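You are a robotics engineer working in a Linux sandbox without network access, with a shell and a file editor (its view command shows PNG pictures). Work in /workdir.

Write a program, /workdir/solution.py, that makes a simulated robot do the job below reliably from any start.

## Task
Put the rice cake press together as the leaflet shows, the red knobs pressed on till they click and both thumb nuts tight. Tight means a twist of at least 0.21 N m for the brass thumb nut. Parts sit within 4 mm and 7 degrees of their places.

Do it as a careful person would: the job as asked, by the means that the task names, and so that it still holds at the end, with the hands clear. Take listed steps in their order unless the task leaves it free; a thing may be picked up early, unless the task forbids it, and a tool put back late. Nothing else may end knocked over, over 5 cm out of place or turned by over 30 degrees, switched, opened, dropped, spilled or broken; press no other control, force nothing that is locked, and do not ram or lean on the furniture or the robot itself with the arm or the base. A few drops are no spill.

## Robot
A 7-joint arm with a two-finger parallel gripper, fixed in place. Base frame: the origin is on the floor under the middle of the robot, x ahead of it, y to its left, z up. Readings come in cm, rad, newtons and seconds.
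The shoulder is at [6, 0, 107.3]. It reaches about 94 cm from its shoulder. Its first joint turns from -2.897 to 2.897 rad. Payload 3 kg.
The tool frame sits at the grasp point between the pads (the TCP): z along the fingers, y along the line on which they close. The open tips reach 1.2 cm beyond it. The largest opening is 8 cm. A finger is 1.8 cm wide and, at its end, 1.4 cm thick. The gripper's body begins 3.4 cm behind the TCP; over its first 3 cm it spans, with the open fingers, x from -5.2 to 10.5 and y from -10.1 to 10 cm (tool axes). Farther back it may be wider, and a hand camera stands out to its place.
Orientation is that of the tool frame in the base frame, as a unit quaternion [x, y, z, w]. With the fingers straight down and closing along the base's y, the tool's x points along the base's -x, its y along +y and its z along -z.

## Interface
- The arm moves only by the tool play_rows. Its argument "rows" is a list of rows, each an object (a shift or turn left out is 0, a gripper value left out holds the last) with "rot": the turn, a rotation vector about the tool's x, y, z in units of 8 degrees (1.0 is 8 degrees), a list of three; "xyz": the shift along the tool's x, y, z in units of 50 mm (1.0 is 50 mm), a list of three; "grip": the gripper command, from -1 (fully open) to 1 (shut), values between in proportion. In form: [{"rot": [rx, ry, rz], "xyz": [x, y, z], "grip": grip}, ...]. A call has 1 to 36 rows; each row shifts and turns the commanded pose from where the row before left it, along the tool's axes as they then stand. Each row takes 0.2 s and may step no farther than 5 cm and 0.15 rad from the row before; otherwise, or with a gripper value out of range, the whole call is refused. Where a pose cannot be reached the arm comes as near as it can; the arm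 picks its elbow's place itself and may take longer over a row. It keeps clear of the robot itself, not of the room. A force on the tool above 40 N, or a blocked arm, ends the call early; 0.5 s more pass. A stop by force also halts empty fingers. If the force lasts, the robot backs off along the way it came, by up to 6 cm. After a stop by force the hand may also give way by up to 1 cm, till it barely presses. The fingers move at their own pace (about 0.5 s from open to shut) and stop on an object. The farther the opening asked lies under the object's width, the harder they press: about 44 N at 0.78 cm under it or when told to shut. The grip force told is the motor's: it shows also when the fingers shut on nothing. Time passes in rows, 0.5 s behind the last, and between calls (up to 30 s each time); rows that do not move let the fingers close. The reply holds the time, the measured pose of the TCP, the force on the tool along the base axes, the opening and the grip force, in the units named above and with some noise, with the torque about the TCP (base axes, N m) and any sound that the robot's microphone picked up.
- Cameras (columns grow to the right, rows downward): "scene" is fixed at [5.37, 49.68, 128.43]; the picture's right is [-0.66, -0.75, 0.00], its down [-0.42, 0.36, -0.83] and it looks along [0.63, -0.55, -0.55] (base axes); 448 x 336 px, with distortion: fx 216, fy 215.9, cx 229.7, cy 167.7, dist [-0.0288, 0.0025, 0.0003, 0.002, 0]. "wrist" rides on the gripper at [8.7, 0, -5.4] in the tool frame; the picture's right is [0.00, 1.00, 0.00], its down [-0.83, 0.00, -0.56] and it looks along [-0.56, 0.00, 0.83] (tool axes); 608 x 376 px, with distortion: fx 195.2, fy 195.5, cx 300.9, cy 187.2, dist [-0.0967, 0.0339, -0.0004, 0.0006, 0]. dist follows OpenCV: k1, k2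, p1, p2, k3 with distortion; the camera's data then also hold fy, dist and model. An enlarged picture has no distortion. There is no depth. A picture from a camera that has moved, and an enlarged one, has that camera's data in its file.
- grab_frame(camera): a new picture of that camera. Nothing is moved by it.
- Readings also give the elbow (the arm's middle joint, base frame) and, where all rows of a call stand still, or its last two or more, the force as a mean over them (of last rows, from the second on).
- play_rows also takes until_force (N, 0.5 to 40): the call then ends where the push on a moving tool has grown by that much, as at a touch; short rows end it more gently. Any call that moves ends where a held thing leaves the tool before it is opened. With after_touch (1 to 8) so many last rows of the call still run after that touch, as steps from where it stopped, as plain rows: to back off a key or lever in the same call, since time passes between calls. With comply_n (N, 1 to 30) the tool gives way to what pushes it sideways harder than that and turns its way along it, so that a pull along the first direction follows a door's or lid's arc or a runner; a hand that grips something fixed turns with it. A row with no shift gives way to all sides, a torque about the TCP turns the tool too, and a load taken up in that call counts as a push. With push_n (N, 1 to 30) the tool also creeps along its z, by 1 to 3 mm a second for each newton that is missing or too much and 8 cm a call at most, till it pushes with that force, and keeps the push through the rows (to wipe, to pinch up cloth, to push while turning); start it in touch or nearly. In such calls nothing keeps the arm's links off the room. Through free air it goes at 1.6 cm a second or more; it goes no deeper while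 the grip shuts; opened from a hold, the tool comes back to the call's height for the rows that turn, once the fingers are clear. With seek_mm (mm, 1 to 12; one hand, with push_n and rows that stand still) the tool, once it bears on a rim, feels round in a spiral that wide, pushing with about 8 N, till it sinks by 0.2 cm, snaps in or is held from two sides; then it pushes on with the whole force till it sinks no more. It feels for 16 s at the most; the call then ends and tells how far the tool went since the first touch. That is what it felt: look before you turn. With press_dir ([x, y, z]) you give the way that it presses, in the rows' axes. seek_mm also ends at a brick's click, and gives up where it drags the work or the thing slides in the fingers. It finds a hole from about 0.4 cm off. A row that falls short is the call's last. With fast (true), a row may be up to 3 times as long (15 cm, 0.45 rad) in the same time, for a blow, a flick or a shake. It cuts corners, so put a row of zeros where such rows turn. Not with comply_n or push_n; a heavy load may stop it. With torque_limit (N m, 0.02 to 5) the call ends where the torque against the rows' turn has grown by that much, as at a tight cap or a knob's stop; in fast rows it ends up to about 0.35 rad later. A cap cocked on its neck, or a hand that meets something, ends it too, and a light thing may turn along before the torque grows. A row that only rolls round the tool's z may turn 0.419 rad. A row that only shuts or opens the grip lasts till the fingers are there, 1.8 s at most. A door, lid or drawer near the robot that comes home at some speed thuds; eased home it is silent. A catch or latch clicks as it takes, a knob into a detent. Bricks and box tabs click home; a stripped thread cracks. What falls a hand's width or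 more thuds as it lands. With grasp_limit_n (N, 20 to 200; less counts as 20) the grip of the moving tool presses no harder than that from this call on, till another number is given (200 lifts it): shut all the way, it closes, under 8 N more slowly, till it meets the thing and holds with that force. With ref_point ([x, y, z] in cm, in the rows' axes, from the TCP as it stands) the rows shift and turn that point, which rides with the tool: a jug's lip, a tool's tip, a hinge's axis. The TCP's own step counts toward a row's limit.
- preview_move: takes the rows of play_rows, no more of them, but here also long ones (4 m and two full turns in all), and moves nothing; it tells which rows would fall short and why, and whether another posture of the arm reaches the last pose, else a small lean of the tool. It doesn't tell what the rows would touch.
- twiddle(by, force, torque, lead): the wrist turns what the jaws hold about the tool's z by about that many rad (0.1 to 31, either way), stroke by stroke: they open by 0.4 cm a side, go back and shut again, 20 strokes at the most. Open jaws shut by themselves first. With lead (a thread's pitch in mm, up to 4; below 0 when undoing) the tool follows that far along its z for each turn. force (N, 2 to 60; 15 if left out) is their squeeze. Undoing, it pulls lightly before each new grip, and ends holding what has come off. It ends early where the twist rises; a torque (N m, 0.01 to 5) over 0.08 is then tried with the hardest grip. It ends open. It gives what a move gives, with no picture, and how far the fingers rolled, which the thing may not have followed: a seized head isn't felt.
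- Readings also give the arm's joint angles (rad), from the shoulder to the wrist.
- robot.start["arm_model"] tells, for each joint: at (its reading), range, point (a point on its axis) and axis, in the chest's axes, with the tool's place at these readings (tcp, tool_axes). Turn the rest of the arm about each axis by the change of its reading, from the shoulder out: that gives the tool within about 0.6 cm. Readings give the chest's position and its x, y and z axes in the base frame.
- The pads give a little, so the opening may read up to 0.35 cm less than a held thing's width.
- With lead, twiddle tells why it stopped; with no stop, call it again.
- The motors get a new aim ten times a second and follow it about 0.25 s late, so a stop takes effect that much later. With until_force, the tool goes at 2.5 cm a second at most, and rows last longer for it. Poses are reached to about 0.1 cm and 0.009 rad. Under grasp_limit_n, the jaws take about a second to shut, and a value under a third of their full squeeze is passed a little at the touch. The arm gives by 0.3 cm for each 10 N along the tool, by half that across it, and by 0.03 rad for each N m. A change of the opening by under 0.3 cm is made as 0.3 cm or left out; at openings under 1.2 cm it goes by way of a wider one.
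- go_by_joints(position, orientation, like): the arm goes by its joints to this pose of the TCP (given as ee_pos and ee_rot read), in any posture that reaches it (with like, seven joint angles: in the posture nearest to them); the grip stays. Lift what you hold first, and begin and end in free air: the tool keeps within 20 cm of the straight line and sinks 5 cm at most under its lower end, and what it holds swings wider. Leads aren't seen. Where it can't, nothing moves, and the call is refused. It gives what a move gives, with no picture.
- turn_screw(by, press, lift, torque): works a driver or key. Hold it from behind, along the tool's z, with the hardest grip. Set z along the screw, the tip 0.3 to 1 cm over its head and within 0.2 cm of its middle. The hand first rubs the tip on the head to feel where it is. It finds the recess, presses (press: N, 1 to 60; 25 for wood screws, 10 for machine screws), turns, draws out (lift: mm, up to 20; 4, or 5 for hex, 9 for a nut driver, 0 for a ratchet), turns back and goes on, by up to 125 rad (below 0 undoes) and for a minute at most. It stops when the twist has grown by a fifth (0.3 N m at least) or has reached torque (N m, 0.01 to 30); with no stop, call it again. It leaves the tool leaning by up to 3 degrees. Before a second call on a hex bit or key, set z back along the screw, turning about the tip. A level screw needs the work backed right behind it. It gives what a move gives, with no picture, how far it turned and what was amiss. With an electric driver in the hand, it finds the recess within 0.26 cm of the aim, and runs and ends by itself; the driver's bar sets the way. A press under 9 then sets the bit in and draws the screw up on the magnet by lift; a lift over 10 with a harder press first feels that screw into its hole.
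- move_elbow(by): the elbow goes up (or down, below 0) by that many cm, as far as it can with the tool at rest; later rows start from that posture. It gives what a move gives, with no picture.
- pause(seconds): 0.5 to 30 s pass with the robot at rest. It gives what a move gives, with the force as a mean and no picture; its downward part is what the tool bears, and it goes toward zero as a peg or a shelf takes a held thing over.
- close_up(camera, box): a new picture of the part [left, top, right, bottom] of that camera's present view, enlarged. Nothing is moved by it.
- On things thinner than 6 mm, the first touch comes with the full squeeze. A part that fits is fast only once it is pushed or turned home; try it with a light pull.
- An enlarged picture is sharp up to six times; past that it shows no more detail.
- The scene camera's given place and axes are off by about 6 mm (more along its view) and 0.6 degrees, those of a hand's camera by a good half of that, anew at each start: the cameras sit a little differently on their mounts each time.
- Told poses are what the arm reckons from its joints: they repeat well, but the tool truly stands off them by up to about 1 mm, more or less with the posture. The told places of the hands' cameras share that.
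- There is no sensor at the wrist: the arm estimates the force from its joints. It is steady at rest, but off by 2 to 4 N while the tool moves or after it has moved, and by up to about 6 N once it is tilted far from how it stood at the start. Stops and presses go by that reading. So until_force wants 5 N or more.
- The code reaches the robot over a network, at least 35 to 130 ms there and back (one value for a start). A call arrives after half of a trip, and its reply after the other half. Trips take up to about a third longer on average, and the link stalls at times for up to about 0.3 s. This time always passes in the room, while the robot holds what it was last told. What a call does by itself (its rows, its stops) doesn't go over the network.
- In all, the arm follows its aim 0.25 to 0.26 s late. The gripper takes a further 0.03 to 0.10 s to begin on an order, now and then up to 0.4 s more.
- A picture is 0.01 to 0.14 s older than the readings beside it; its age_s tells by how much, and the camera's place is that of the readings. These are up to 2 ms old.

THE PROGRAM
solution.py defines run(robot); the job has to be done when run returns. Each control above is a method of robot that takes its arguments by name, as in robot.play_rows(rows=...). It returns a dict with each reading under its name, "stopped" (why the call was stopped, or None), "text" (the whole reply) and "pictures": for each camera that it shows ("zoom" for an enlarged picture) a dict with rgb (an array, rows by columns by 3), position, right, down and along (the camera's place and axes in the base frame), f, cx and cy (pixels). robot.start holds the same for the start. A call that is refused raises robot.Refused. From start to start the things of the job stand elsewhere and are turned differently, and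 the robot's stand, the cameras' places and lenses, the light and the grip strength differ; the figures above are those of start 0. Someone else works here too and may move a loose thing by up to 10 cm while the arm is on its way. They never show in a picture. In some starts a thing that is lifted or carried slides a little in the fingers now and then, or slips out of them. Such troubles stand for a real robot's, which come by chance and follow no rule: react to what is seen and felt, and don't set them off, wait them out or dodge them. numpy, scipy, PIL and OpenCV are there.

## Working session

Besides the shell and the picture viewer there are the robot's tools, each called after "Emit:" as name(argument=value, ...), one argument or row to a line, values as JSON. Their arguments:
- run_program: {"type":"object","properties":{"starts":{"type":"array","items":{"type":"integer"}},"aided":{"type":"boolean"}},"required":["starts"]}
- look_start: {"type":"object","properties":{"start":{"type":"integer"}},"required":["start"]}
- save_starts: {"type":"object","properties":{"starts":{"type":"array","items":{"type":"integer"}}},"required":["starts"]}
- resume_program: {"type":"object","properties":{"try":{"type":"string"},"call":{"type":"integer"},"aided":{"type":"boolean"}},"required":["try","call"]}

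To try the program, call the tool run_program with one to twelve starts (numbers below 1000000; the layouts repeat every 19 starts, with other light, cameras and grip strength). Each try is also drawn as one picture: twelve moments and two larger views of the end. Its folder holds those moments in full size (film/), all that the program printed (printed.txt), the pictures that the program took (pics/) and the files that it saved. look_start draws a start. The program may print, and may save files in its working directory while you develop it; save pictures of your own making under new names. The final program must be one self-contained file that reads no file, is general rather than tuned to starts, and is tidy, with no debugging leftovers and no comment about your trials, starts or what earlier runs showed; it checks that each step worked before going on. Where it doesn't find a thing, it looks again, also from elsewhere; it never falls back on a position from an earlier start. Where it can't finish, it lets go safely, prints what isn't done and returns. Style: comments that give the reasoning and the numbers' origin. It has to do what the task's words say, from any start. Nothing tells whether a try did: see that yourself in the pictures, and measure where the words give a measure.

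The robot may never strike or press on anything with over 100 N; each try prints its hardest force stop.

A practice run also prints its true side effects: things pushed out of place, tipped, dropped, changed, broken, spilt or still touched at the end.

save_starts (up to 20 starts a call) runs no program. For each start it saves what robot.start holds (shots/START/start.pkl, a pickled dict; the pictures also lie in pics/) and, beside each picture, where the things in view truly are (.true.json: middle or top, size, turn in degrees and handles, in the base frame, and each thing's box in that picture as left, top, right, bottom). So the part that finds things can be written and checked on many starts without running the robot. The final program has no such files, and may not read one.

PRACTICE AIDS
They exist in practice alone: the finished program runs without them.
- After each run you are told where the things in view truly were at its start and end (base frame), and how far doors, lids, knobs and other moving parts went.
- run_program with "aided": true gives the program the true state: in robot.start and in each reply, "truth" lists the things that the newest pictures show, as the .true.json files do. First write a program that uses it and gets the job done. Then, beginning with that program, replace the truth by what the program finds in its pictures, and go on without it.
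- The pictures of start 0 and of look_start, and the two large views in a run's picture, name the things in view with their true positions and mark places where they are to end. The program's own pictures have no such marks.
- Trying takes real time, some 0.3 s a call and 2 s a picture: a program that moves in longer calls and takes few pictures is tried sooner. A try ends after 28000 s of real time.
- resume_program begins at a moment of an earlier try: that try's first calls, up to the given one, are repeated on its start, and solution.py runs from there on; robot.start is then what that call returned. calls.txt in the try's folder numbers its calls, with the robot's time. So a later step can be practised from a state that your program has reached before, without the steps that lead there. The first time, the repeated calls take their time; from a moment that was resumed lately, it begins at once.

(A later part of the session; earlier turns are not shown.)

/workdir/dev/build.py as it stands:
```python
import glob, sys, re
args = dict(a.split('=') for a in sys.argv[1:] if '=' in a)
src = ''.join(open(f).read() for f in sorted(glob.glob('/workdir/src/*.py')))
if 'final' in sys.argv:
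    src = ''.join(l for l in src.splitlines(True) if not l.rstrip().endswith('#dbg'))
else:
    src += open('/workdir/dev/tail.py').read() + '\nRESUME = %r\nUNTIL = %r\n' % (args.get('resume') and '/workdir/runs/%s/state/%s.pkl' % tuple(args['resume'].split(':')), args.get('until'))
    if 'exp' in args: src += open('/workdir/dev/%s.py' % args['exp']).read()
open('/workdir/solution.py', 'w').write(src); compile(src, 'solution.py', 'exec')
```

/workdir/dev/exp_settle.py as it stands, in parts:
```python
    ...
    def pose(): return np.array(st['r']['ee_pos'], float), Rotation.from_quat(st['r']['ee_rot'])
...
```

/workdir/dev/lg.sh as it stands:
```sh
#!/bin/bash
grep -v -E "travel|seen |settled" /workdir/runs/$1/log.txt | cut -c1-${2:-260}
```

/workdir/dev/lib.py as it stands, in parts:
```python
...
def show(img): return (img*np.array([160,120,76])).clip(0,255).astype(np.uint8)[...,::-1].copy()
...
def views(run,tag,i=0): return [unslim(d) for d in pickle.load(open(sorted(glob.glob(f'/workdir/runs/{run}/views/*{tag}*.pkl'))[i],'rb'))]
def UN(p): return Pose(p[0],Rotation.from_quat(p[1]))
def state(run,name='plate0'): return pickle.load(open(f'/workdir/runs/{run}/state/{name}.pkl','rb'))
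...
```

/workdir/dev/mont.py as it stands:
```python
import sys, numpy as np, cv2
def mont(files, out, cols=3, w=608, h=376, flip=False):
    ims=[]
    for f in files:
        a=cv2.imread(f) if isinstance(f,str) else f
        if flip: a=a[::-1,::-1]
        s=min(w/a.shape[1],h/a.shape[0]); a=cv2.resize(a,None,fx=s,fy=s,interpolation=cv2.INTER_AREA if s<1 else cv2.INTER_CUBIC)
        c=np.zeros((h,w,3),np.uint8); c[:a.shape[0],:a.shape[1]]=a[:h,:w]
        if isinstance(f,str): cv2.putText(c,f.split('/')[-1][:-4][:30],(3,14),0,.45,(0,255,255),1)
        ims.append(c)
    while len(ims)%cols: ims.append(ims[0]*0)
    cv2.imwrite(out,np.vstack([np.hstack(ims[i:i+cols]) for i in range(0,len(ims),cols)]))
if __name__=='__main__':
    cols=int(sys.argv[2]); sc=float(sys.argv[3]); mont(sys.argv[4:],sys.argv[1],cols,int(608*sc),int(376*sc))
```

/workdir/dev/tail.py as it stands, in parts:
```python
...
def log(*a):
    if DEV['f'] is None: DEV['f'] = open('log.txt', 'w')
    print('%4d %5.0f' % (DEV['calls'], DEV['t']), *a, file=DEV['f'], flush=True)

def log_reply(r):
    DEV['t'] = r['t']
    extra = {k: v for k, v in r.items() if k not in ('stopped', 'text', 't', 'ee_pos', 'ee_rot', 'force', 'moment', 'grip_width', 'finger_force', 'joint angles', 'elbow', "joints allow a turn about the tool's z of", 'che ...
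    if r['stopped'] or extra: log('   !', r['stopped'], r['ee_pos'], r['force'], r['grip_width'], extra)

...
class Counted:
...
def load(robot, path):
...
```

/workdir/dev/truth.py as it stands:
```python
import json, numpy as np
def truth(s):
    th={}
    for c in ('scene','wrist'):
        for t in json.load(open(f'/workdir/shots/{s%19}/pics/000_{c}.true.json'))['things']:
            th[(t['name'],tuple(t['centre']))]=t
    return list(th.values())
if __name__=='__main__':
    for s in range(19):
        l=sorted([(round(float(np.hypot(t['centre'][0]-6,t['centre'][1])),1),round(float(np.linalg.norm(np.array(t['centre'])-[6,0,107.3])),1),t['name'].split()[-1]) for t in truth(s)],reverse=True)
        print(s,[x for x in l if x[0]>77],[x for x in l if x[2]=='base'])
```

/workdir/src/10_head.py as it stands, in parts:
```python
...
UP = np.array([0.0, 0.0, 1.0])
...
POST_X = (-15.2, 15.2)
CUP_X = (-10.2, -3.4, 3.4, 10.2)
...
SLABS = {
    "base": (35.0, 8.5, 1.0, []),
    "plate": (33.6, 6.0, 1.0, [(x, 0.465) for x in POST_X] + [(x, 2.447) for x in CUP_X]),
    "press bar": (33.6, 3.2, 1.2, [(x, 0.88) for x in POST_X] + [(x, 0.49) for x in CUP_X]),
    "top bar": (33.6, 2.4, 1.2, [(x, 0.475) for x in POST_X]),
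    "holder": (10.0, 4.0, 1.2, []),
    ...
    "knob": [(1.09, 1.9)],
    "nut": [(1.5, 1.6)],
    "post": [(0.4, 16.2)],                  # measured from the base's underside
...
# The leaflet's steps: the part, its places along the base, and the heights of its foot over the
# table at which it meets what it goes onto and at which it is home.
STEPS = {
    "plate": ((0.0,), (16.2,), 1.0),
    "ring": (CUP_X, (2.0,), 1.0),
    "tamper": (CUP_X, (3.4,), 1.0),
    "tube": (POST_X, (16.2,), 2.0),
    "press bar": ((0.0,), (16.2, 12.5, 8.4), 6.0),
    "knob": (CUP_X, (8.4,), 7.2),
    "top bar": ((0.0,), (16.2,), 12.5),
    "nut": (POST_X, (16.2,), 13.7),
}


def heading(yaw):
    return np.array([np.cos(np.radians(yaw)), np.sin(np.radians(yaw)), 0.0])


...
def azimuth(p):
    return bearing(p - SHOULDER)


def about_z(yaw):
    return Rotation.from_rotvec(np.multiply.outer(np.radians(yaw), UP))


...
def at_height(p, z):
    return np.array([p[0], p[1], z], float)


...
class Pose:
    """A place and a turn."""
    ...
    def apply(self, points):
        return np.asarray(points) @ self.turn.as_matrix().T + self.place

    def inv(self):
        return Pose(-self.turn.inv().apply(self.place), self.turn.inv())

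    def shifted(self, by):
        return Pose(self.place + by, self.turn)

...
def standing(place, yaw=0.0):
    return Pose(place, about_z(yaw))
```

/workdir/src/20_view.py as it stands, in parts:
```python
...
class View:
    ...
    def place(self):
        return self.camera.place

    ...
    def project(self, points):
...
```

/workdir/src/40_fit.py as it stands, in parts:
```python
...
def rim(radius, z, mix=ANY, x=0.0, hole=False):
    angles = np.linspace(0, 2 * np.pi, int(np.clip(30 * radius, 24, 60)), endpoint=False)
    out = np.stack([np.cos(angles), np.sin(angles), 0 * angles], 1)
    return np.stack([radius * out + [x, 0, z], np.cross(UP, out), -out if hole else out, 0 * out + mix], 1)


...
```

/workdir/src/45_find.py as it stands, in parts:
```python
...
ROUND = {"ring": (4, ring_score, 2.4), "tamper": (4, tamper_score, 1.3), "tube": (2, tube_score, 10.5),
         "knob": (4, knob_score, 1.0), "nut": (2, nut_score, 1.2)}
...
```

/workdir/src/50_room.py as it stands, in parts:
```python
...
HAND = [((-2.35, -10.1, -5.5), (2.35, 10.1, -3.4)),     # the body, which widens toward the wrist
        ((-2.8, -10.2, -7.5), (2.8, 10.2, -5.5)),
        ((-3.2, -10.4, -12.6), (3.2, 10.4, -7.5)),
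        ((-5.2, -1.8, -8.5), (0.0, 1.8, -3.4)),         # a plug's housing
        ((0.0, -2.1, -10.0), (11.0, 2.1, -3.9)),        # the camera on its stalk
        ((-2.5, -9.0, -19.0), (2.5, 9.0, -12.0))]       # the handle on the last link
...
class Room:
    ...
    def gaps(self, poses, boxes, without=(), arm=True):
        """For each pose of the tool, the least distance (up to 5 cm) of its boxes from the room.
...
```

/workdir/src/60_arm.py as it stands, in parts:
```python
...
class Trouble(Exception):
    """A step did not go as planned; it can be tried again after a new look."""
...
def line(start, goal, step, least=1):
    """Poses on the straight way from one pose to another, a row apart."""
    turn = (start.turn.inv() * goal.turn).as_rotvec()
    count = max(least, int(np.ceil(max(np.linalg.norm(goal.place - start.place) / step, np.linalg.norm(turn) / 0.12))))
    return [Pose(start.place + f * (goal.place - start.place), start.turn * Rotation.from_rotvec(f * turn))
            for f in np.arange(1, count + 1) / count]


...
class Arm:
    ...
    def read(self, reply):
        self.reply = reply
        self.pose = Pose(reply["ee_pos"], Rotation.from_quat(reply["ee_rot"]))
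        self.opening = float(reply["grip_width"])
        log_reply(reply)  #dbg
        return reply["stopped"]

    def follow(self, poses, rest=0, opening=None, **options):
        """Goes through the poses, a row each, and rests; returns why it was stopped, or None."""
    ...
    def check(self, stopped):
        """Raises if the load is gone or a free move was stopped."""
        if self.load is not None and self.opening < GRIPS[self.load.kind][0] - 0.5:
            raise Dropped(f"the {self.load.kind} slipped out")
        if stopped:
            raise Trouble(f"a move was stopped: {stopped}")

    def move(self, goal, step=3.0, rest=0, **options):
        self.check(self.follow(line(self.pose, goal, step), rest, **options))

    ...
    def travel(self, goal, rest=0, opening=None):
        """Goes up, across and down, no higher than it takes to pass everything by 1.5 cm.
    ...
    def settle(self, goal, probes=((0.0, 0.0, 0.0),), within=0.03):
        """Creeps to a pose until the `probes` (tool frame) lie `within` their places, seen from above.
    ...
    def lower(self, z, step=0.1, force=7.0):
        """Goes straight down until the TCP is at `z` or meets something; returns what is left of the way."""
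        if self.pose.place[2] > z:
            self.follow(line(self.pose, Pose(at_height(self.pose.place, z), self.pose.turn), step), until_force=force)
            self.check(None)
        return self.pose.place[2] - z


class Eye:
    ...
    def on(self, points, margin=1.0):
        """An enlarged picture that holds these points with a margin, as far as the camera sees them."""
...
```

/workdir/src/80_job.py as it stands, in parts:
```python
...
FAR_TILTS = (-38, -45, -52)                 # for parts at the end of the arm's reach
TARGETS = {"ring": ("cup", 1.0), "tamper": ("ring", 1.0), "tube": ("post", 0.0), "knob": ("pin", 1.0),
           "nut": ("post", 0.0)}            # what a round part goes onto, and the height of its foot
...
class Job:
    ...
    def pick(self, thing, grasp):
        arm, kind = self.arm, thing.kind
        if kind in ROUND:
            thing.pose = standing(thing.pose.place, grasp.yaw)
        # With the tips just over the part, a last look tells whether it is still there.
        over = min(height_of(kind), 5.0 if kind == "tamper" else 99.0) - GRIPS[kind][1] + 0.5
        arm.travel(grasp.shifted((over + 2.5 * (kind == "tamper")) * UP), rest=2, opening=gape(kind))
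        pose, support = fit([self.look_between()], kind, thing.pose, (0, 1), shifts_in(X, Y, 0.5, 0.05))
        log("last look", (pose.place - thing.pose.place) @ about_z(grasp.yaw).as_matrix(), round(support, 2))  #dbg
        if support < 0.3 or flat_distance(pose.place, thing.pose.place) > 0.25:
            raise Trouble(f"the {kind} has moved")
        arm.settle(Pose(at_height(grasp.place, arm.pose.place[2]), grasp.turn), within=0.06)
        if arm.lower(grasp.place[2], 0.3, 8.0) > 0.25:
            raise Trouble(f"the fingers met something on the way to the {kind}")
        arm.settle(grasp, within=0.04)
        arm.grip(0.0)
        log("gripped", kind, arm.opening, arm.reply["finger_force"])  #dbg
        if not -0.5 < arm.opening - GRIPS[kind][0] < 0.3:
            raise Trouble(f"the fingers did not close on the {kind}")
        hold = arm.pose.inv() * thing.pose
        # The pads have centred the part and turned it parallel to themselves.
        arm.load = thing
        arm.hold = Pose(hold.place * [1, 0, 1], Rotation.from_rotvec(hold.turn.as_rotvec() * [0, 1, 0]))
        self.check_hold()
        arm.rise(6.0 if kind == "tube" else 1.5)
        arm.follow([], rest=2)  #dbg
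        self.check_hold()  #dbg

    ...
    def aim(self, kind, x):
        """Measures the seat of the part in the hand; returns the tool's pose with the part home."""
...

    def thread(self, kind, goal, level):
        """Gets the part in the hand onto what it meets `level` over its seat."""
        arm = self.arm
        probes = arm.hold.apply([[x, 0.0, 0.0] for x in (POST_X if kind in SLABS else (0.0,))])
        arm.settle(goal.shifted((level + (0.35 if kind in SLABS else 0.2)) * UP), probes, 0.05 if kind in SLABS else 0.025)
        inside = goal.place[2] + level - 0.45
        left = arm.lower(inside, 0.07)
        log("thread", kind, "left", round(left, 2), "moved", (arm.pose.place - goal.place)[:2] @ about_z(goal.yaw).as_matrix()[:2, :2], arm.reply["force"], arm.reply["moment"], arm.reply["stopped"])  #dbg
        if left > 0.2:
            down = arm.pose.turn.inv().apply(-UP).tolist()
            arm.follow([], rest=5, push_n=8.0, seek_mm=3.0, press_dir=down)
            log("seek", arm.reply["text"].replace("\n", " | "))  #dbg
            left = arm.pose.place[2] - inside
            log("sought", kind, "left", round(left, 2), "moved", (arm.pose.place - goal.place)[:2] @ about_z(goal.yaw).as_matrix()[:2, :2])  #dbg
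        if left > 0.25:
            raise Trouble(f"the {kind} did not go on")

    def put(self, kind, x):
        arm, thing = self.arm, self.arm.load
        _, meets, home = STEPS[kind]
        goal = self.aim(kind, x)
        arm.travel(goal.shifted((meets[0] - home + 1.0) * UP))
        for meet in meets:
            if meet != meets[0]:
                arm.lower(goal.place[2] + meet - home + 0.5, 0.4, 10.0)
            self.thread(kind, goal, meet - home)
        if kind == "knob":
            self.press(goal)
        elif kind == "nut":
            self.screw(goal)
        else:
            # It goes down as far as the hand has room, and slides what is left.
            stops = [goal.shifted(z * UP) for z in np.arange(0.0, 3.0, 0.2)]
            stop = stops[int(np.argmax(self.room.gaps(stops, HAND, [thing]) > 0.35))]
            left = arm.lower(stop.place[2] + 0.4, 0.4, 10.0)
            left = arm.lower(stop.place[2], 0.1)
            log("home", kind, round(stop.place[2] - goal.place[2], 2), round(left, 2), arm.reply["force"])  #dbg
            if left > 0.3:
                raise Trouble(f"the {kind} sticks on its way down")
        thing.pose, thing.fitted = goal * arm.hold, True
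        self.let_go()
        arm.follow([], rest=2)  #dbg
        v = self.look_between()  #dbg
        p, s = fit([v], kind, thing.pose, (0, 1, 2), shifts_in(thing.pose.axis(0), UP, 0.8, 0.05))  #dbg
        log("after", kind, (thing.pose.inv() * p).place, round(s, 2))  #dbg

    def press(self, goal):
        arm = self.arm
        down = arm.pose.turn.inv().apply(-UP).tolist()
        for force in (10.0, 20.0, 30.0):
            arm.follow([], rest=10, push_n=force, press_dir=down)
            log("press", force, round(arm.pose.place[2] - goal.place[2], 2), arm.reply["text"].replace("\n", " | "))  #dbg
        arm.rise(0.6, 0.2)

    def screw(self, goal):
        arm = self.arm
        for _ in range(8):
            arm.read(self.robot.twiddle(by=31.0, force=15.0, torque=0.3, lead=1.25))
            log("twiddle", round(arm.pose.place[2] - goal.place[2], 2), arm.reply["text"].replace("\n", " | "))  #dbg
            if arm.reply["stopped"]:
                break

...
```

Emit:
resume_program(
  try="013_start13",
  call=22,
)

```text
start 13: the program ran to its end; ended at 41 s after 2 calls; force stops 0; side effects: none; picture: runs/015_start13/film.png
truly, at the start (base frame, cm): press base middle [45.3, 38.5, 81.1], turned -42.0 degrees; green mould plate middle [38.7, 29.7, 73.5], turned -48.0 degrees; yellow press bar middle [33.4, 24.9, 73.6], turned -45.0 degrees; wooden top bar middle [28.8, 20.9, 73.6], turned -49.0 degrees; steel mould ring middle [12.3, 37.7, 74.2], turned -161.0 degrees; white tamper middle [52.3, 12.7, 76.7], turned 137.0 degrees; steel mould ring middle [3.1, 46.6, 74.2], turned -162.0 degrees; white tamper middle [64.9, 18.2, 76.7], turned 81.0 degrees; steel mould ring middle [10.1, 54.5, 74.2], turned 140.0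 degrees; white tamper middle [59.0, 3.9, 76.7], turned -40.0 degrees; steel mould ring middle [18.4, 49.2, 74.2], turned -15.0 degrees; white tamper middle [70.6, 9.2, 76.7], turned 52.0 degrees; guide tube middle [22.3, 58.6, 79.4], turned -13.0 degrees; guide tube middle [28.1, 57.2, 79.4], turned -13.0 degrees; red knob middle [54.3, 6.8, 73.9], turned -149.0 degrees; red knob middle [56.1, 19.0, 73.9], turned 107.0 degrees
truly, at the end (base frame, cm): press base middle [45.3, 38.5, 81.1], turned -42.0 degrees; green mould plate middle [38.7, 29.7, 73.5], turned -48.0 degrees; yellow press bar middle [33.4, 24.9, 73.6], turned -45.0 degrees; wooden top bar middle [28.8, 20.9, 73.6], turned -49.0 degrees; steel mould ring middle [12.3, 37.7, 74.2], turned -161.0 degrees; white tamper middle [52.3, 12.7, 76.7], turned 137.0 degrees; steel mould ring middle [3.1, 46.6, 74.2], turned -162.0 degrees; white tamper middle [64.9, 18.2, 76.7], turned 81.0 degrees; steel mould ring middle [10.1, 54.5, 74.2], turned 140.0 degrees; white tamper middle [59.0, 3.9, 76.7], turned -40.0 degrees; steel mould ring middle [18.4, 49.2, 74.2], turned -15.0 degrees; white tamper middle [70.6, 9.2, 76.7], turned 52.0 degrees; guide tube middle [22.3, 58.6, 79.4], turned -13.0 degrees; guide tube middle [28.1, 57.2, 79.4], turned -13.0 degrees; red knob middle [56.1, 19.0, 73.9], turned 107.0 degrees; red knob middle [65.9, 1.2, 73.9], turned -10.0 degrees
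```

View /workdir/runs/015_start13/b.png

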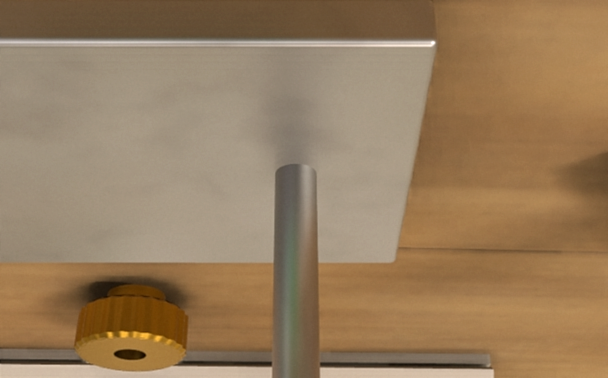

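```bash
cd /workdir/dev && cat > t5.py <<'E'
from lib import *
v=views('015_start13','base')[0]
st=state('013_start13'); base=UN(st['things'][0]['pose'])
im=cv2.resize(show(v.image),None,fx=2,fy=2,interpolation=cv2.INTER_CUBIC)
def draw(pts,c):
    for p in v.project(pts): cv2.circle(im,tuple(np.round((p+.5)*2-.5).astype(int).tolist()),1,c,-1)
for z,c in ((1.0,(255,0,0)),(1.2,(0,0,255))):
    draw(base.apply(rim(0.4,z,x=-15.2)[:,0]),c)
    draw(base.apply(np.linspace([-17.5,-4.25,z],[-10,-4.25,z],40)),c); draw(base.apply(np.linspace([-17.5,4.25,z],[-10,4.25,z],40)),c); draw(base.apply(np.linspace([-17.5,4.25,z],[-17.5,-4.25,z],40)),c)
draw(base.apply(np.linspace([-17.5,-4.25,0],[-10,-4.25,0],40)),(0,255,0))
for t in st['things']:
    if t['kind']=='nut':
        p=UN(t['pose']); print(p.place)
        draw(p.apply(rim(1.5,1.6)[:,0]),(255,0,0)); draw(p.apply(rim(1.5,.6)[:,0]),(0,0,255)); draw(p.apply(rim(.8,0)[:,0]),(0,255,0))
cv2.imwrite('/workdir/v/a.png',im)
E
python3 t5.py; python3 -c "
from truth import truth
for t in truth(0):
    if 'nut' in t['name'] or 'knob' in t['name']: print(t)"
```

```text
[32.526 66.138 73.   ]
[43.616 52.682 73.   ]
{'name': 'red knob', 'centre': [83.9, -29.5, 73.9], 'size': [2.2, 2.2, 1.9], 'yaw': -8.0, 'tilt': 0, 'foot_top_z': [73.0, 74.9], 'box': [304, 268, 313, 277]}
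{'name': 'red knob', 'centre': [61.4, -22.4, 73.9], 'size': [2.2, 2.2, 1.9], 'yaw': -23.0, 'tilt': 0, 'foot_top_z': [73.0, 74.9], 'box': [335, 212, 346, 224]}
```

View /workdir/v/a.png

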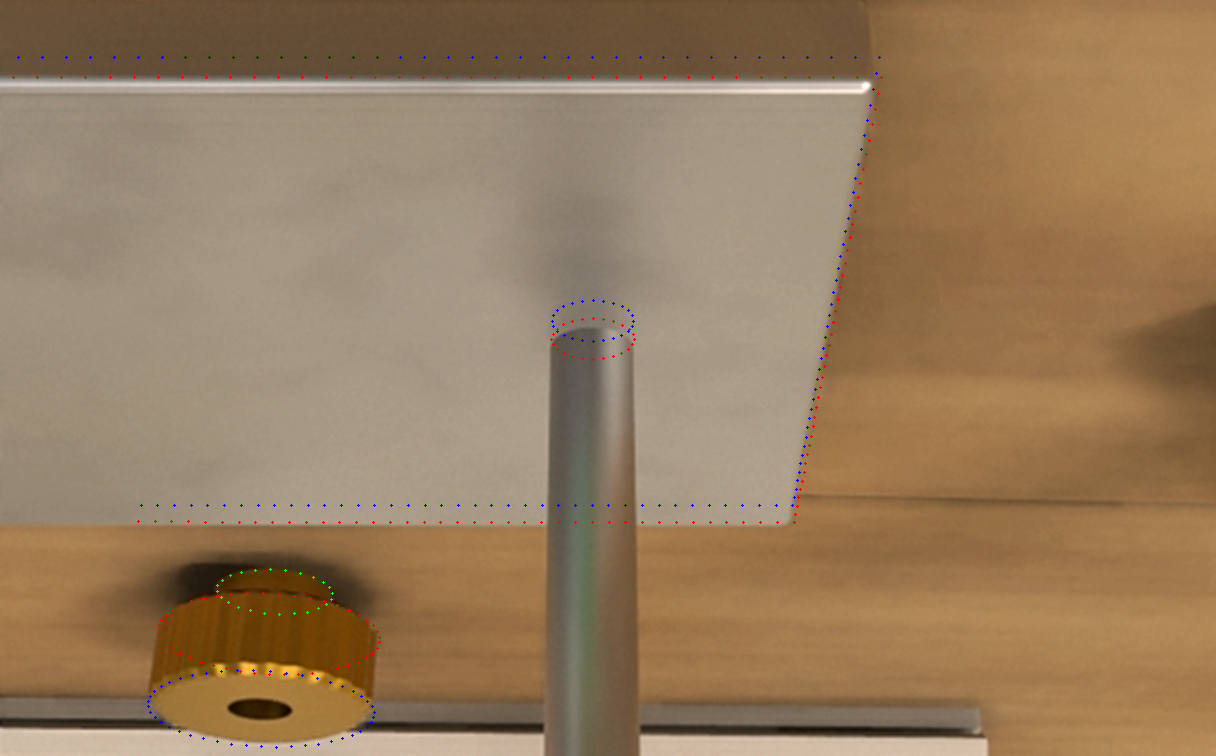

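```bash
cd /workdir && python3 - <<'E'
import re
p='src/10_head.py'; s=open(p).read()
s=s.replace('"base": (35.0, 8.5, 1.0, [])','"base": (35.0, 8.5, 1.3, [])')
a=s.index('STEPS = {'); b=s.index('def heading')
s=s[:a]+'''STEPS = {
    "plate": ((0.0,), (16.2,), 1.3),
    "ring": (CUP_X, (2.3,), 1.3),
    "tamper": (CUP_X, (3.7,), 1.3),
    "tube": (POST_X, (16.2,), 2.3),
    "press bar": ((0.0,), (16.2, 12.8, 8.7), 6.3),
    "knob": (CUP_X, (8.7,), 7.5),
    "top bar": ((0.0,), (16.2,), 12.8),
    "nut": (POST_X, (16.2,), 14.0),
}


'''+s[b:]
s=s.replace('"nut": [(1.5, 1.6)],','"nut": [(0.8, 0.6), (1.5, 1.6)],')
open(p,'w').write(s)
p='src/80_job.py'; s=open(p).read()
s=s.replace('''TARGETS = {"ring": ("cup", 1.0), "tamper": ("ring", 1.0), "tube": ("post", 0.0), "knob": ("pin", 1.0),''','''TARGETS = {"ring": ("cup", 1.3), "tamper": ("ring", 1.3), "tube": ("post", 0.0), "knob": ("pin", 1.3),''')
open(p,'w').write(s)
E
python3 dev/build.py resume=013_start13:plate0
```

```text
(no output)
```

Emit:
resume_program(
  try="013_start13",
  call=22,
)

```text
start 13: the program ran to its end; ended at 51 s after 11 calls; force stops 0; side effects: pr plate is still touched; picture: runs/016_start13/film.png
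truly, at the start (base frame, cm): press base middle [45.3, 38.5, 81.1], turned -42.0 degrees; green mould plate middle [38.7, 29.7, 73.5], turned -48.0 degrees; yellow press bar middle [33.4, 24.9, 73.6], turned -45.0 degrees; wooden top bar middle [28.8, 20.9, 73.6], turned -49.0 degrees; steel mould ring middle [12.3, 37.7, 74.2], turned -161.0 degrees; white tamper middle [52.3, 12.7, 76.7], turned 137.0 degrees; steel mould ring middle [3.1, 46.6, 74.2], turned -162.0 degrees; white tamper middle [64.9, 18.2, 76.7], turned 81.0 degrees; steel mould ring middle [10.1, 54.5, 74.2], turned 140.0 degrees; white tamper middle [59.0, 3.9, 76.7], turned -40.0 degrees; steel mould ring middle [18.4, 49.2, 74.2], turned -15.0 degrees; white tamper middle [70.6, 9.2, 76.7], turned 52.0 degrees; guide tube middle [22.3, 58.6, 79.4], turned -13.0 degrees; guide tube middle [28.1, 57.2, 79.4], turned -13.0 degrees; red knob middle [54.3, 6.8, 73.9], turned -149.0 degrees; red knob middle [56.1, 19.0, 73.9], turned 107.0 degrees
truly, at the end (base frame, cm): press base middle [45.3, 38.5, 81.1], turned -42.0 degrees; green mould plate middle [38.6, 29.6, 75.0], turned -48.0 degrees; yellow press bar middle [33.4, 24.9, 73.6], turned -45.0 degrees; wooden top bar middle [28.8, 20.9, 73.6], turned -49.0 degrees; steel mould ring middle [12.3, 37.7, 74.2], turned -161.0 degrees; white tamper middle [52.3, 12.7, 76.7], turned 137.0 degrees; steel mould ring middle [3.1, 46.6, 74.2], turned -162.0 degrees; white tamper middle [64.9, 18.2, 76.7], turned 81.0 degrees; steel mould ring middle [10.1, 54.5, 74.2], turned 140.0 degrees; white tamper middle [59.0, 3.9, 76.7], turned -40.0 degrees; steel mould ring middle [18.4, 49.2, 74.2], turned -15.0 degrees; white tamper middle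 [70.6, 9.2, 76.7], turned 52.0 degrees; guide tube middle [22.3, 58.6, 79.4], turned -13.0 degrees; guide tube middle [28.1, 57.2, 79.4], turned -13.0 degrees; red knob middle [54.3, 6.8, 73.9], turned -149.0 degrees; red knob middle [56.1, 19.0, 73.9], turned 107.0 degrees
FAILED Trouble('the seat of the plate is out of reach')
```

```bash
cd /workdir && dev/lg.sh 016_start13; dev/lg.sh 013_start13 | head -0; python3 - <<'E'
import sys; sys.path.insert(0,'dev')
from lib import *
st=state('013_start13')
for t in st['things'][:2]: p=UN(t['pose']); print(p.place,p.yaw, azimuth(p.place))
E
```

```text
  22    37    ! None [37.27, 37.45, 104.14] [1.1, 0.4, -1.2] 7.99 {'1.87 times; it has an f, cx and cy of its own': ''}
  22    37 ===== plate0
  24    40 slab plate [1.0]
  24    40 located plate [38.64 29.68 73.  ] 131.93 1.0
  24    40 plan plate (-90, 0, 37.3) True
  26    45 last look [-0.1   0.04  0.  ] 0.65
  29    49 gripped plate 5.97 33.8
  30    49 hold plate [-0.49  0.19 -0.81] [0.   1.97 0.  ] 0.13
  33    51 hold plate [-0.65  0.1  -0.49] [0.   1.01 0.  ] 0.11
  33    51 Traceback (most recent call last):
  File "solution.py", line 1477, in run
    job.step(k, x)
    ~~~~~~~~^^^^^^
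  File "solution.py", line 1400, in step
    self.put(kind, x)
    ~~~~~~~~^^^^^^^^^
  File "solution.py", line 1356, in put
    goal = self.aim(kind, x)
  File "solution.py", line 1323, in aim
    raise Trouble(f"the seat of the {kind} is out of reach")
<run_path>.Trouble: the seat of the plate is out of reach

  33    51 real 16 cpu 2
[45.306 38.501 73.   ] -42.152159855057334 44.407285913003335
[38.63  29.721 73.   ] -48.06875816541566 42.32912644311057
```

```bash
cd /workdir && python3 - <<'E'
p='src/80_job.py'; s=open(p).read()
s=s.replace('''        if kind in ROUND:
            thing.pose = standing(thing.pose.place, grasp.yaw)
''','''        thing.pose = standing(thing.pose.place, grasp.yaw)      # it looks the same from there
''')
open(p,'w').write(s)
p='dev/tail.py'; s=open(p).read()
s=s.replace("if r['stopped'] or extra: log(", "extra = {k: v for k, v in extra.items() if 'times; it has' not in k and not k.startswith('stopped in')}\n    if r['stopped'] or extra: log(").replace("log('   !', r['stopped'],","log('   !', (r['stopped'] or '')[:70],")
open(p,'w').write(s)
E
python3 dev/build.py resume=013_start13:plate0
```

```text
(no output)
```

Emit:
resume_program(
  try="013_start13",
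  call=22,
)

```text
start 13: the program ran to its end; ended at 73 s after 27 calls; force stops 0; side effects: pr plate is still touched; picture: runs/017_start13/film.png
truly, at the start (base frame, cm): press base middle [45.3, 38.5, 81.1], turned -42.0 degrees; green mould plate middle [38.7, 29.7, 73.5], turned -48.0 degrees; yellow press bar middle [33.4, 24.9, 73.6], turned -45.0 degrees; wooden top bar middle [28.8, 20.9, 73.6], turned -49.0 degrees; steel mould ring middle [12.3, 37.7, 74.2], turned -161.0 degrees; white tamper middle [52.3, 12.7, 76.7], turned 137.0 degrees; steel mould ring middle [3.1, 46.6, 74.2], turned -162.0 degrees; white tamper middle [64.9, 18.2, 76.7], turned 81.0 degrees; steel mould ring middle [10.1, 54.5, 74.2], turned 140.0 degrees; white tamper middle [59.0, 3.9, 76.7], turned -40.0 degrees; steel mould ring middle [18.4, 49.2, 74.2], turned -15.0 degrees; white tamper middle [70.6, 9.2, 76.7], turned 52.0 degrees; guide tube middle [22.3, 58.6, 79.4], turned -13.0 degrees; guide tube middle [28.1, 57.2, 79.4], turned -13.0 degrees; red knob middle [54.3, 6.8, 73.9], turned -149.0 degrees; red knob middle [56.1, 19.0, 73.9], turned 107.0 degrees
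truly, at the end (base frame, cm): press base middle [45.3, 38.5, 81.1], turned -42.0 degrees; green mould plate middle [45.3, 38.6, 87.5], turned -42.0 degrees; yellow press bar middle [33.4, 24.9, 73.6], turned -45.0 degrees; wooden top bar middle [28.8, 20.9, 73.6], turned -49.0 degrees; steel mould ring middle [12.3, 37.7, 74.2], turned -161.0 degrees; steel mould ring middle [3.1, 46.6, 74.2], turned -162.0 degrees; white tamper middle [64.9, 18.2, 76.7], turned 81.0 degrees; steel mould ring middle [10.1, 54.5, 74.2], turned 140.0 degrees; white tamper middle [59.0, 3.9, 76.7], turned -40.0 degrees; steel mould ring middle [18.4, 49.2, 74.2], turned -15.0 degrees; white tamper middle [70.6, 9.2, 76.7], turned 52.0 degrees; guide tube middle [22.3, 58.6, 79.4], turned -13.0 degrees; guide tube middle [28.1, 57.2, 79.4], turned -13.0 degrees; red knob middle [65.9, 1.2, 73.9], turned -10.0 degrees; red knob middle [58.1, 37.8, 73.9], turned -146.0 degrees; brass thumb nut middle [32.5, 66.2, 73.8], turned 156.0 degrees
FAILED Trouble('the plate sticks on its way down')
```

```bash
cd /workdir && dev/lg.sh 017_start13 | grep -v -E "^  File|^    |\^"
```

```text
  22    37 ===== plate0
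  24    40 slab plate [1.0]
  24    40 located plate [38.64 29.68 73.  ] 131.93 1.0
  24    40 plan plate (-90, 0, 37.3) True
  26    45 last look [-0.1   0.04  0.  ] 0.64
  33    53 gripped plate 5.97 34.0
  34    53 hold plate [-0.03  0.   -0.04] [ 0.   -0.22  0.  ] 0.96
  37    55 hold plate [-0.03 -0.   -0.03] [-0.  -0.2 -0. ] 0.97
  39    59 measured post [56.55 28.29 73.  ] [-0.02 -0.01] 0.77 from [-5.3 -5.9 12. ]
  41    62 measured post [34.06 48.72 73.  ] [0.02 0.02] 0.94 from [-5.5 -6.  11.9]
  41    62 posts apart 30.386
  42    62 hold plate [-0.03 -0.01 -0.05] [ 0.   -0.35  0.  ] 0.89
  42    62 aim plate -87 0 0.39
  47    70 thread plate left 0.04 moved [-0.08  0.01] [0.8, -0.2, 1.1] [-0.08, 0.42, -0.03] None
  48    72    ! stopped in row 7: the force on the tool changed by as much as was aske [45.26, 38.57, 88.46] [-0.1, 1.0, 1.9] 5.97 {}
  49    73    ! stopped in row 4: the force on the tool changed by as much as was aske [45.25, 38.56, 88.46] [-0.5, -0.1, -0.7] 5.97 {}
  49    73 home plate 0.0 12.68 [-0.5, -0.1, -0.7]
  49    73 Traceback (most recent call last):
<run_path>.Trouble: the plate sticks on its way down

  49    73 real 54 cpu 2
```

```bash
cd /workdir && cat > dev/e1.py <<'E'
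def png(name, v): cv2.imwrite(name+'.png', (v.image*np.array([160,120,76])).clip(0,255).astype(np.uint8)[...,::-1])
def run(robot):
    robot = Counted(robot)
    job = load(robot, '/workdir/runs/013_start13/state/plate0.pkl')
    arm, eye, base = job.arm, job.eye, job.scout.base.pose
    print(arm.pose.place, arm.pose.turn.as_matrix().round(4).tolist())
    for x in POST_X:
        p = base.apply([x, 0, 15.5])
        png('p%d' % x, eye.on(p, 1.5))
    z = robot.close_up(camera='scene', box=[130,110,250,200])['pictures']['zoom']['rgb']; cv2.imwrite('sc.png', z[...,::-1])
    for i in range(8):
        arm.follow([arm.pose.shifted(-0.1*(i+1)*UP)], rest=3)
        print(arm.pose.place, arm.reply['force'], arm.reply.get('mean force'), arm.reply['moment'], arm.reply['stopped'])
E
python3 dev/build.py exp=e1
```

```text
(no output)
```

Emit:
resume_program(
  try="017_start13",
  call=49,
)

```text
start 13: the program ran to its end; ended at 84 s after 11 calls; force stops 1, the hardest at 47 N; side effects: pr plate is still touched; picture: runs/018_start13/film.png
truly, at the start (base frame, cm): press base middle [45.3, 38.5, 81.1], turned -42.0 degrees; green mould plate middle [38.7, 29.7, 73.5], turned -48.0 degrees; yellow press bar middle [33.4, 24.9, 73.6], turned -45.0 degrees; wooden top bar middle [28.8, 20.9, 73.6], turned -49.0 degrees; steel mould ring middle [12.3, 37.7, 74.2], turned -161.0 degrees; white tamper middle [52.3, 12.7, 76.7], turned 137.0 degrees; steel mould ring middle [3.1, 46.6, 74.2], turned -162.0 degrees; white tamper middle [64.9, 18.2, 76.7], turned 81.0 degrees; steel mould ring middle [10.1, 54.5, 74.2], turned 140.0 degrees; white tamper middle [59.0, 3.9, 76.7], turned -40.0 degrees; steel mould ring middle [18.4, 49.2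, 74.2], turned -15.0 degrees; white tamper middle [70.6, 9.2, 76.7], turned 52.0 degrees; guide tube middle [22.3, 58.6, 79.4], turned -13.0 degrees; guide tube middle [28.1, 57.2, 79.4], turned -13.0 degrees; red knob middle [54.3, 6.8, 73.9], turned -149.0 degrees; red knob middle [56.1, 19.0, 73.9], turned 107.0 degrees
truly, at the end (base frame, cm): press base middle [45.3, 38.5, 81.1], turned -42.0 degrees; green mould plate middle [45.4, 38.6, 87.5], turned -42.0 degrees; yellow press bar middle [33.4, 24.9, 73.6], turned -45.0 degrees; wooden top bar middle [28.8, 20.9, 73.6], turned -49.0 degrees; steel mould ring middle [12.3, 37.7, 74.2], turned -161.0 degrees; steel mould ring middle [3.1, 46.6, 74.2], turned -162.0 degrees; white tamper middle [64.9, 18.2, 76.7], turned 81.0 degrees; steel mould ring middle [10.1, 54.5, 74.2], turned 140.0 degrees; white tamper middle [59.0, 3.9, 76.7], turned -40.0 degrees; steel mould ring middle [18.4, 49.2, 74.2], turned -15.0 degrees; white tamper middle [70.6, 9.2, 76.7], turned 52.0 degrees; guide tube middle [22.3, 58.6, 79.4], turned -13.0 degrees; guide tube middle [28.1, 57.2, 79.4], turned -13.0 degrees; red knob middle [65.9, 1.2, 73.9], turned -10.0 degrees; red knob middle [58.1, 37.8, 73.9], turned -146.0 degrees; brass thumb nut middle [32.5, 66.2, 73.8], turned 156.0 degrees
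[45.24 38.55 88.47] [[-0.7396, 0.6731, 0.0019], [0.6731, 0.7396, -0.0007], [-0.0019, 0.0007, -1.0]]
[45.24 38.56 88.47] [-0.8, -0.3, 3.2] [-0.65, -0.56, 2.9] [-0.28, 0.08, -0.14] None
[45.24 38.56 88.47] [-1.9, -1.5, 7.5] [-1.78, -1.63, 7.41] [-0.29, 0.1, -0.12] None
[45.25 38.56 88.47] [-3.8, -3.3, 14.0] [-3.64, -3.44, 13.91] [-0.3, 0.17, -0.12] None
[45.25 38.57 88.47] [-6.3, -5.7, 22.7] [-6.17, -5.83, 22.57] [-0.29, 0.23, -0.1] None
[45.26 38.58 88.47] [-9.2, -8.6, 33.5] [-9.35, -8.83, 33.58] [-0.27, 0.38, -0.01] None
[45.34 38.61 88.38] [-0.8, -1.1, 0.5] None [-0.01, 0.53, 0.33] stopped in row 2: the force on the tool passed its limit at 47 N (the readings are from after the stop); the commanded pose is now the measured one
[45.34 38.61 88.36] [-3.9, -4.2, 15.8] [-3.96, -4.09, 15.65] [-0.01, 0.72, 0.27] None
[45.34 38.61 88.36] [-8.7, -8.8, 33.4] [-8.71, -8.67, 33.0] [-0.28, 0.7, 0.17] None
```

```bash
cd /workdir && python3 dev/mont.py v/a.png 2 1 runs/018_start13/p-15.png runs/018_start13/p15.png runs/018_start13/sc.png runs/017_start13/fits/0039_measure_post.jpg
```

```text
(no output)
```

View /workdir/v/a.png

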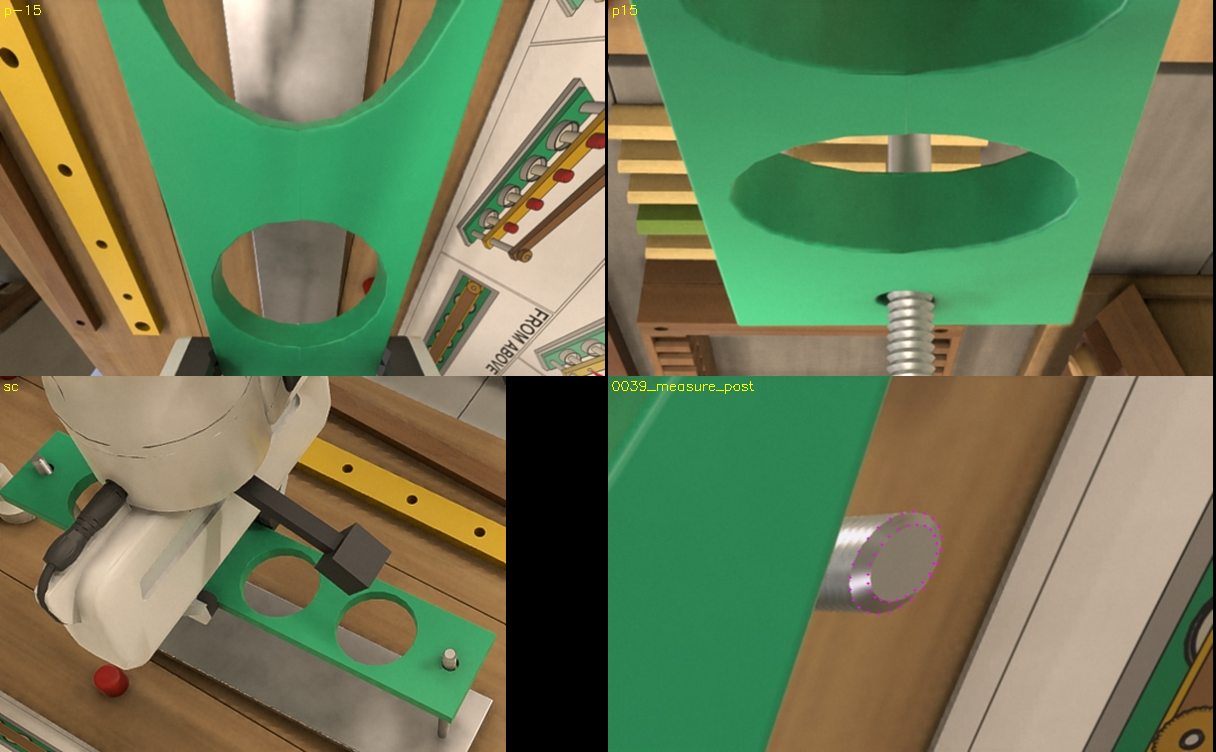

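```bash
cd /workdir && cat > dev/e1.py <<'E'
def png(name, v): cv2.imwrite(name+'.png', (v.image*np.array([160,120,76])).clip(0,255).astype(np.uint8)[...,::-1])
def run(robot):
    robot = Counted(robot)
    job = load(robot, '/workdir/runs/013_start13/state/plate0.pkl')
    arm, eye, base = job.arm, job.eye, job.scout.base.pose
    arm.follow([], rest=3, push_n=8.0, seek_mm=2.0)
    print(arm.reply['text'][:900])
    png('p', eye.on(base.apply([15.2, 0, 14.5]), 1.5))
    print(arm.lower(arm.pose.place[2]-2, 0.2, 8.0), arm.pose.place, arm.reply['force'])
E
python3 dev/build.py exp=e1
```

```text
(no output)
```

Emit:
resume_program(
  try="017_start13",
  call=49,
)

```text
start 13: the program ran to its end; ended at 87 s after 3 calls; force stops 0; side effects: pr plate is still touched; picture: runs/019_start13/film.png
truly, at the start (base frame, cm): press base middle [45.3, 38.5, 81.1], turned -42.0 degrees; green mould plate middle [38.7, 29.7, 73.5], turned -48.0 degrees; yellow press bar middle [33.4, 24.9, 73.6], turned -45.0 degrees; wooden top bar middle [28.8, 20.9, 73.6], turned -49.0 degrees; steel mould ring middle [12.3, 37.7, 74.2], turned -161.0 degrees; white tamper middle [52.3, 12.7, 76.7], turned 137.0 degrees; steel mould ring middle [3.1, 46.6, 74.2], turned -162.0 degrees; white tamper middle [64.9, 18.2, 76.7], turned 81.0 degrees; steel mould ring middle [10.1, 54.5, 74.2], turned 140.0 degrees; white tamper middle [59.0, 3.9, 76.7], turned -40.0 degrees; steel mould ring middle [18.4, 49.2, 74.2], turned -15.0 degrees; white tamper middle [70.6, 9.2, 76.7], turned 52.0 degrees; guide tube middle [22.3, 58.6, 79.4], turned -13.0 degrees; guide tube middle [28.1, 57.2, 79.4], turned -13.0 degrees; red knob middle [54.3, 6.8, 73.9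], turned -149.0 degrees; red knob middle [56.1, 19.0, 73.9], turned 107.0 degrees
truly, at the end (base frame, cm): press base middle [45.3, 38.5, 81.1], turned -42.0 degrees; green mould plate middle [45.3, 38.6, 78.5], turned -42.0 degrees; yellow press bar middle [33.4, 24.9, 73.6], turned -45.0 degrees; wooden top bar middle [28.8, 20.9, 73.6], turned -49.0 degrees; steel mould ring middle [12.3, 37.7, 74.2], turned -161.0 degrees; white tamper middle [52.3, 12.7, 76.7], turned 137.0 degrees; steel mould ring middle [3.1, 46.6, 74.2], turned -162.0 degrees; white tamper middle [64.9, 18.2, 76.7], turned 81.0 degrees; steel mould ring middle [10.1, 54.5, 74.2], turned 140.0 degrees; steel mould ring middle [18.4, 49.2, 74.2], turned -15.0 degrees; white tamper middle [70.6, 9.2, 76.7], turned 52.0 degrees; guide tube middle [22.3, 58.6, 79.4], turned -13.0 degrees; guide tube middle [28.1, 57.2, 79.4], turned -13.0 degrees; red knob middle [56.1, 19.0, 73.9], turned 107.0 degrees; red knob middle [58.1, 37.8, 73.9], turned -146.0 degrees; brass thumb nut middle [32.5, 66.2, 73.8], turned 156.0 degrees
t: 84.4
ee_pos: [45.35, 38.45, 81.45]
ee_rot: [0.355, 0.932, 0.031, -0.063]
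force: [1.1, -0.8, 0.7]
mean force: [1.01, -1.35, 2.59]
moment: [-0.27, 0.3, 0.16]
grip_width: 5.97
finger_force: 34.6
joint angles: [0.883, 0.452, -0.115, 2.197, 0.389, 0.525, 1.166]
elbow: [20.21, 15.8, 132.11]
joints allow a turn about the tool's z of: [1.222, -5.76]
the tool went since the first touch: [0.11, -0.11, -7.03]
chest position: [-0.01, -0.01, 107.31]
chest axes: [[1.0, 0.0, 0.0], [0.0, 1.0, 0.0001], [0.0, -0.0001, 1.0]]
-0.01999999999999602 [45.36 38.46 79.43] [0.9, 0.4, 0.7]
```

```bash
cd /workdir && python3 - <<'E'
p='src/10_head.py'; s=open(p).read()
s=s.replace('"plate": ((0.0,), (16.2,), 1.3)','"plate": ((0.0,), (16.2, 14.0), 1.3)').replace('"tube": (POST_X, (16.2,), 2.3)','"tube": (POST_X, (16.2, 14.0), 2.3)').replace('"top bar": ((0.0,), (16.2,), 12.8)','"top bar": ((0.0,), (16.2, 14.0), 12.8)')
s=s.replace("# table at which it meets what it goes onto and at which it is home.","# table at which it meets what it goes onto and at which it is home. At 14 cm a post's thread ends\n# in the shoulder of its shank.")
open(p,'w').write(s)
p='src/80_job.py'; s=open(p).read()
a=s.index('    def thread(self'); b=s.index('        thing.pose, thing.fitted = goal')
s=s[:a]+'''    def slide(self, goal, z):
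        """Lowers the part along what it is on until the TCP is at `z`; returns what is left of the way.

        Rubbing can stop the arm too, so it goes on for as long as it gains ground.
        """
        arm = self.arm
        while arm.pose.place[2] - z > 0.1:
            before = arm.pose.place[2]
            arm.follow(line(arm.pose, Pose(at_height(goal.place, z), goal.turn), 0.4), until_force=10.0)
            arm.check(None)
            if before - arm.pose.place[2] < 0.15:
                break
        return arm.pose.place[2] - z

    def thread(self, kind, goal, level):
        """Gets the part in the hand onto what it meets `level` over its seat; returns the goal as it was felt."""
        arm = self.arm
        probes = arm.hold.apply([[x, 0.0, 0.0] for x in (POST_X if kind in SLABS else (0.0,))])
        over, inside = level + (0.35 if kind in SLABS else 0.2), goal.place[2] + level - 0.45
        if arm.pose.place[2] < inside:
            return goal
        self.slide(goal, goal.place[2] + over)
        arm.settle(goal.shifted(over * UP), probes, 0.05 if kind in SLABS else 0.025)
        left = arm.lower(inside, 0.07)
        log("thread", kind, round(level, 1), "left", round(left, 2), "moved", (arm.pose.place - goal.place)[:2] @ about_z(goal.yaw).as_matrix()[:2, :2], arm.reply["force"], arm.reply["moment"])  #dbg
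        if left < 0.2:
            return goal
        arm.follow([], rest=3, push_n=8.0, seek_mm=3.0, press_dir=arm.pose.turn.inv().apply(-UP).tolist())
        arm.check(None)
        # The hand gives way to torque while it seeks; it is set straight again about the part.
        part, seat = arm.pose * arm.hold, goal * arm.hold
        log("sought", kind, (seat.inv() * part).place, (seat.inv() * part).turn.as_rotvec(degrees=True), arm.reply["stopped"])  #dbg
        if part.place[2] - seat.place[2] > level - 0.25:
            raise Trouble(f"the {kind} did not go on")
        goal = goal.shifted(at_height(part.place - seat.place, 0.0))
        arm.move(goal.shifted((part.place[2] - seat.place[2]) * UP), 0.1, rest=1)
        return goal

    def put(self, kind, x):
        arm, thing = self.arm, self.arm.load
        _, meets, home = STEPS[kind]
        goal = self.aim(kind, x)
        arm.travel(goal.shifted((meets[0] - home + 1.0) * UP))
        for meet in meets:
            goal = self.thread(kind, goal, meet - home)
        if kind == "knob":
            self.press(goal)
        elif kind == "nut":
            self.screw(goal)
        else:
            # It goes down as far as the hand has room, and slides what is left.
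            stops = [goal.shifted(z * UP) for z in np.arange(0.0, 3.0, 0.2)]
            stop = stops[int(np.argmax(self.room.gaps(stops, HAND, [thing]) > 0.35))]
            self.slide(goal, stop.place[2] + 0.4)
            left = arm.lower(stop.place[2], 0.1)
            log("home", kind, round(stop.place[2] - goal.place[2], 2), round(left, 2), arm.reply["force"])  #dbg
            if left > 0.3:
                raise Trouble(f"the {kind} sticks on its way down")
'''+s[b:]
open(p,'w').write(s)
E
python3 dev/build.py resume=013_start13:plate0
```

```text
(no output)
```

Emit:
resume_program(
  try="013_start13",
  call=22,
)

```text
start 13: the program ran to its end; ended at 107 s after 46 calls; force stops 0; side effects: pr base is still touched; pr ring0 is still touched; picture: runs/020_start13/film.png
truly, at the start (base frame, cm): press base middle [45.3, 38.5, 81.1], turned -42.0 degrees; green mould plate middle [38.7, 29.7, 73.5], turned -48.0 degrees; yellow press bar middle [33.4, 24.9, 73.6], turned -45.0 degrees; wooden top bar middle [28.8, 20.9, 73.6], turned -49.0 degrees; steel mould ring middle [12.3, 37.7, 74.2], turned -161.0 degrees; white tamper middle [52.3, 12.7, 76.7], turned 137.0 degrees; steel mould ring middle [3.1, 46.6, 74.2], turned -162.0 degrees; white tamper middle [64.9, 18.2, 76.7], turned 81.0 degrees; steel mould ring middle [10.1, 54.5, 74.2], turned 140.0 degrees; white tamper middle [59.0, 3.9, 76.7], turned -40.0 degrees; steel mould ring middle [18.4, 49.2, 74.2], turned -15.0 degrees; white tamper middle [70.6, 9.2, 76.7], turned 52.0 degrees; guide tube middle [22.3, 58.6, 79.4], turned -13.0 degrees; guide tube middle [28.1, 57.2, 79.4], turned -13.0 degrees; red knob middle [54.3, 6.8, 73.9], turned -149.0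 degrees; red knob middle [56.1, 19.0, 73.9], turned 107.0 degrees
truly, at the end (base frame, cm): press base middle [48.8, 41.6, 81.9], turned -48.0 degrees; green mould plate middle [47.2, 40.2, 76.0], turned -48.0 degrees; yellow press bar middle [33.4, 24.9, 73.6], turned -45.0 degrees; wooden top bar middle [28.8, 20.9, 73.6], turned -49.0 degrees; steel mould ring middle [36.3, 54.9, 87.9], turned -59.0 degrees; white tamper middle [52.3, 12.7, 76.7], turned 137.0 degrees; steel mould ring middle [3.1, 46.6, 74.2], turned -162.0 degrees; white tamper middle [64.9, 18.2, 76.7], turned 81.0 degrees; steel mould ring middle [10.1, 54.5, 74.2], turned 140.0 degrees; white tamper middle [59.0, 3.9, 76.7], turned -40.0 degrees; steel mould ring middle [18.4, 49.2, 74.2], turned -15.0 degrees; white tamper middle [70.6, 9.2, 76.7], turned 52.0 degrees; guide tube middle [22.3, 58.6, 79.4], turned -13.0 degrees; guide tube middle [28.1, 57.2, 79.4], turned -13.0 degrees; red knob middle [56.1, 19.0, 73.9], turned 107.0 degrees; red knob middle [65.9, 1.2, 73.9], turned -10.0 degrees
FAILED Trouble('a cup of the press is not where it was')
```

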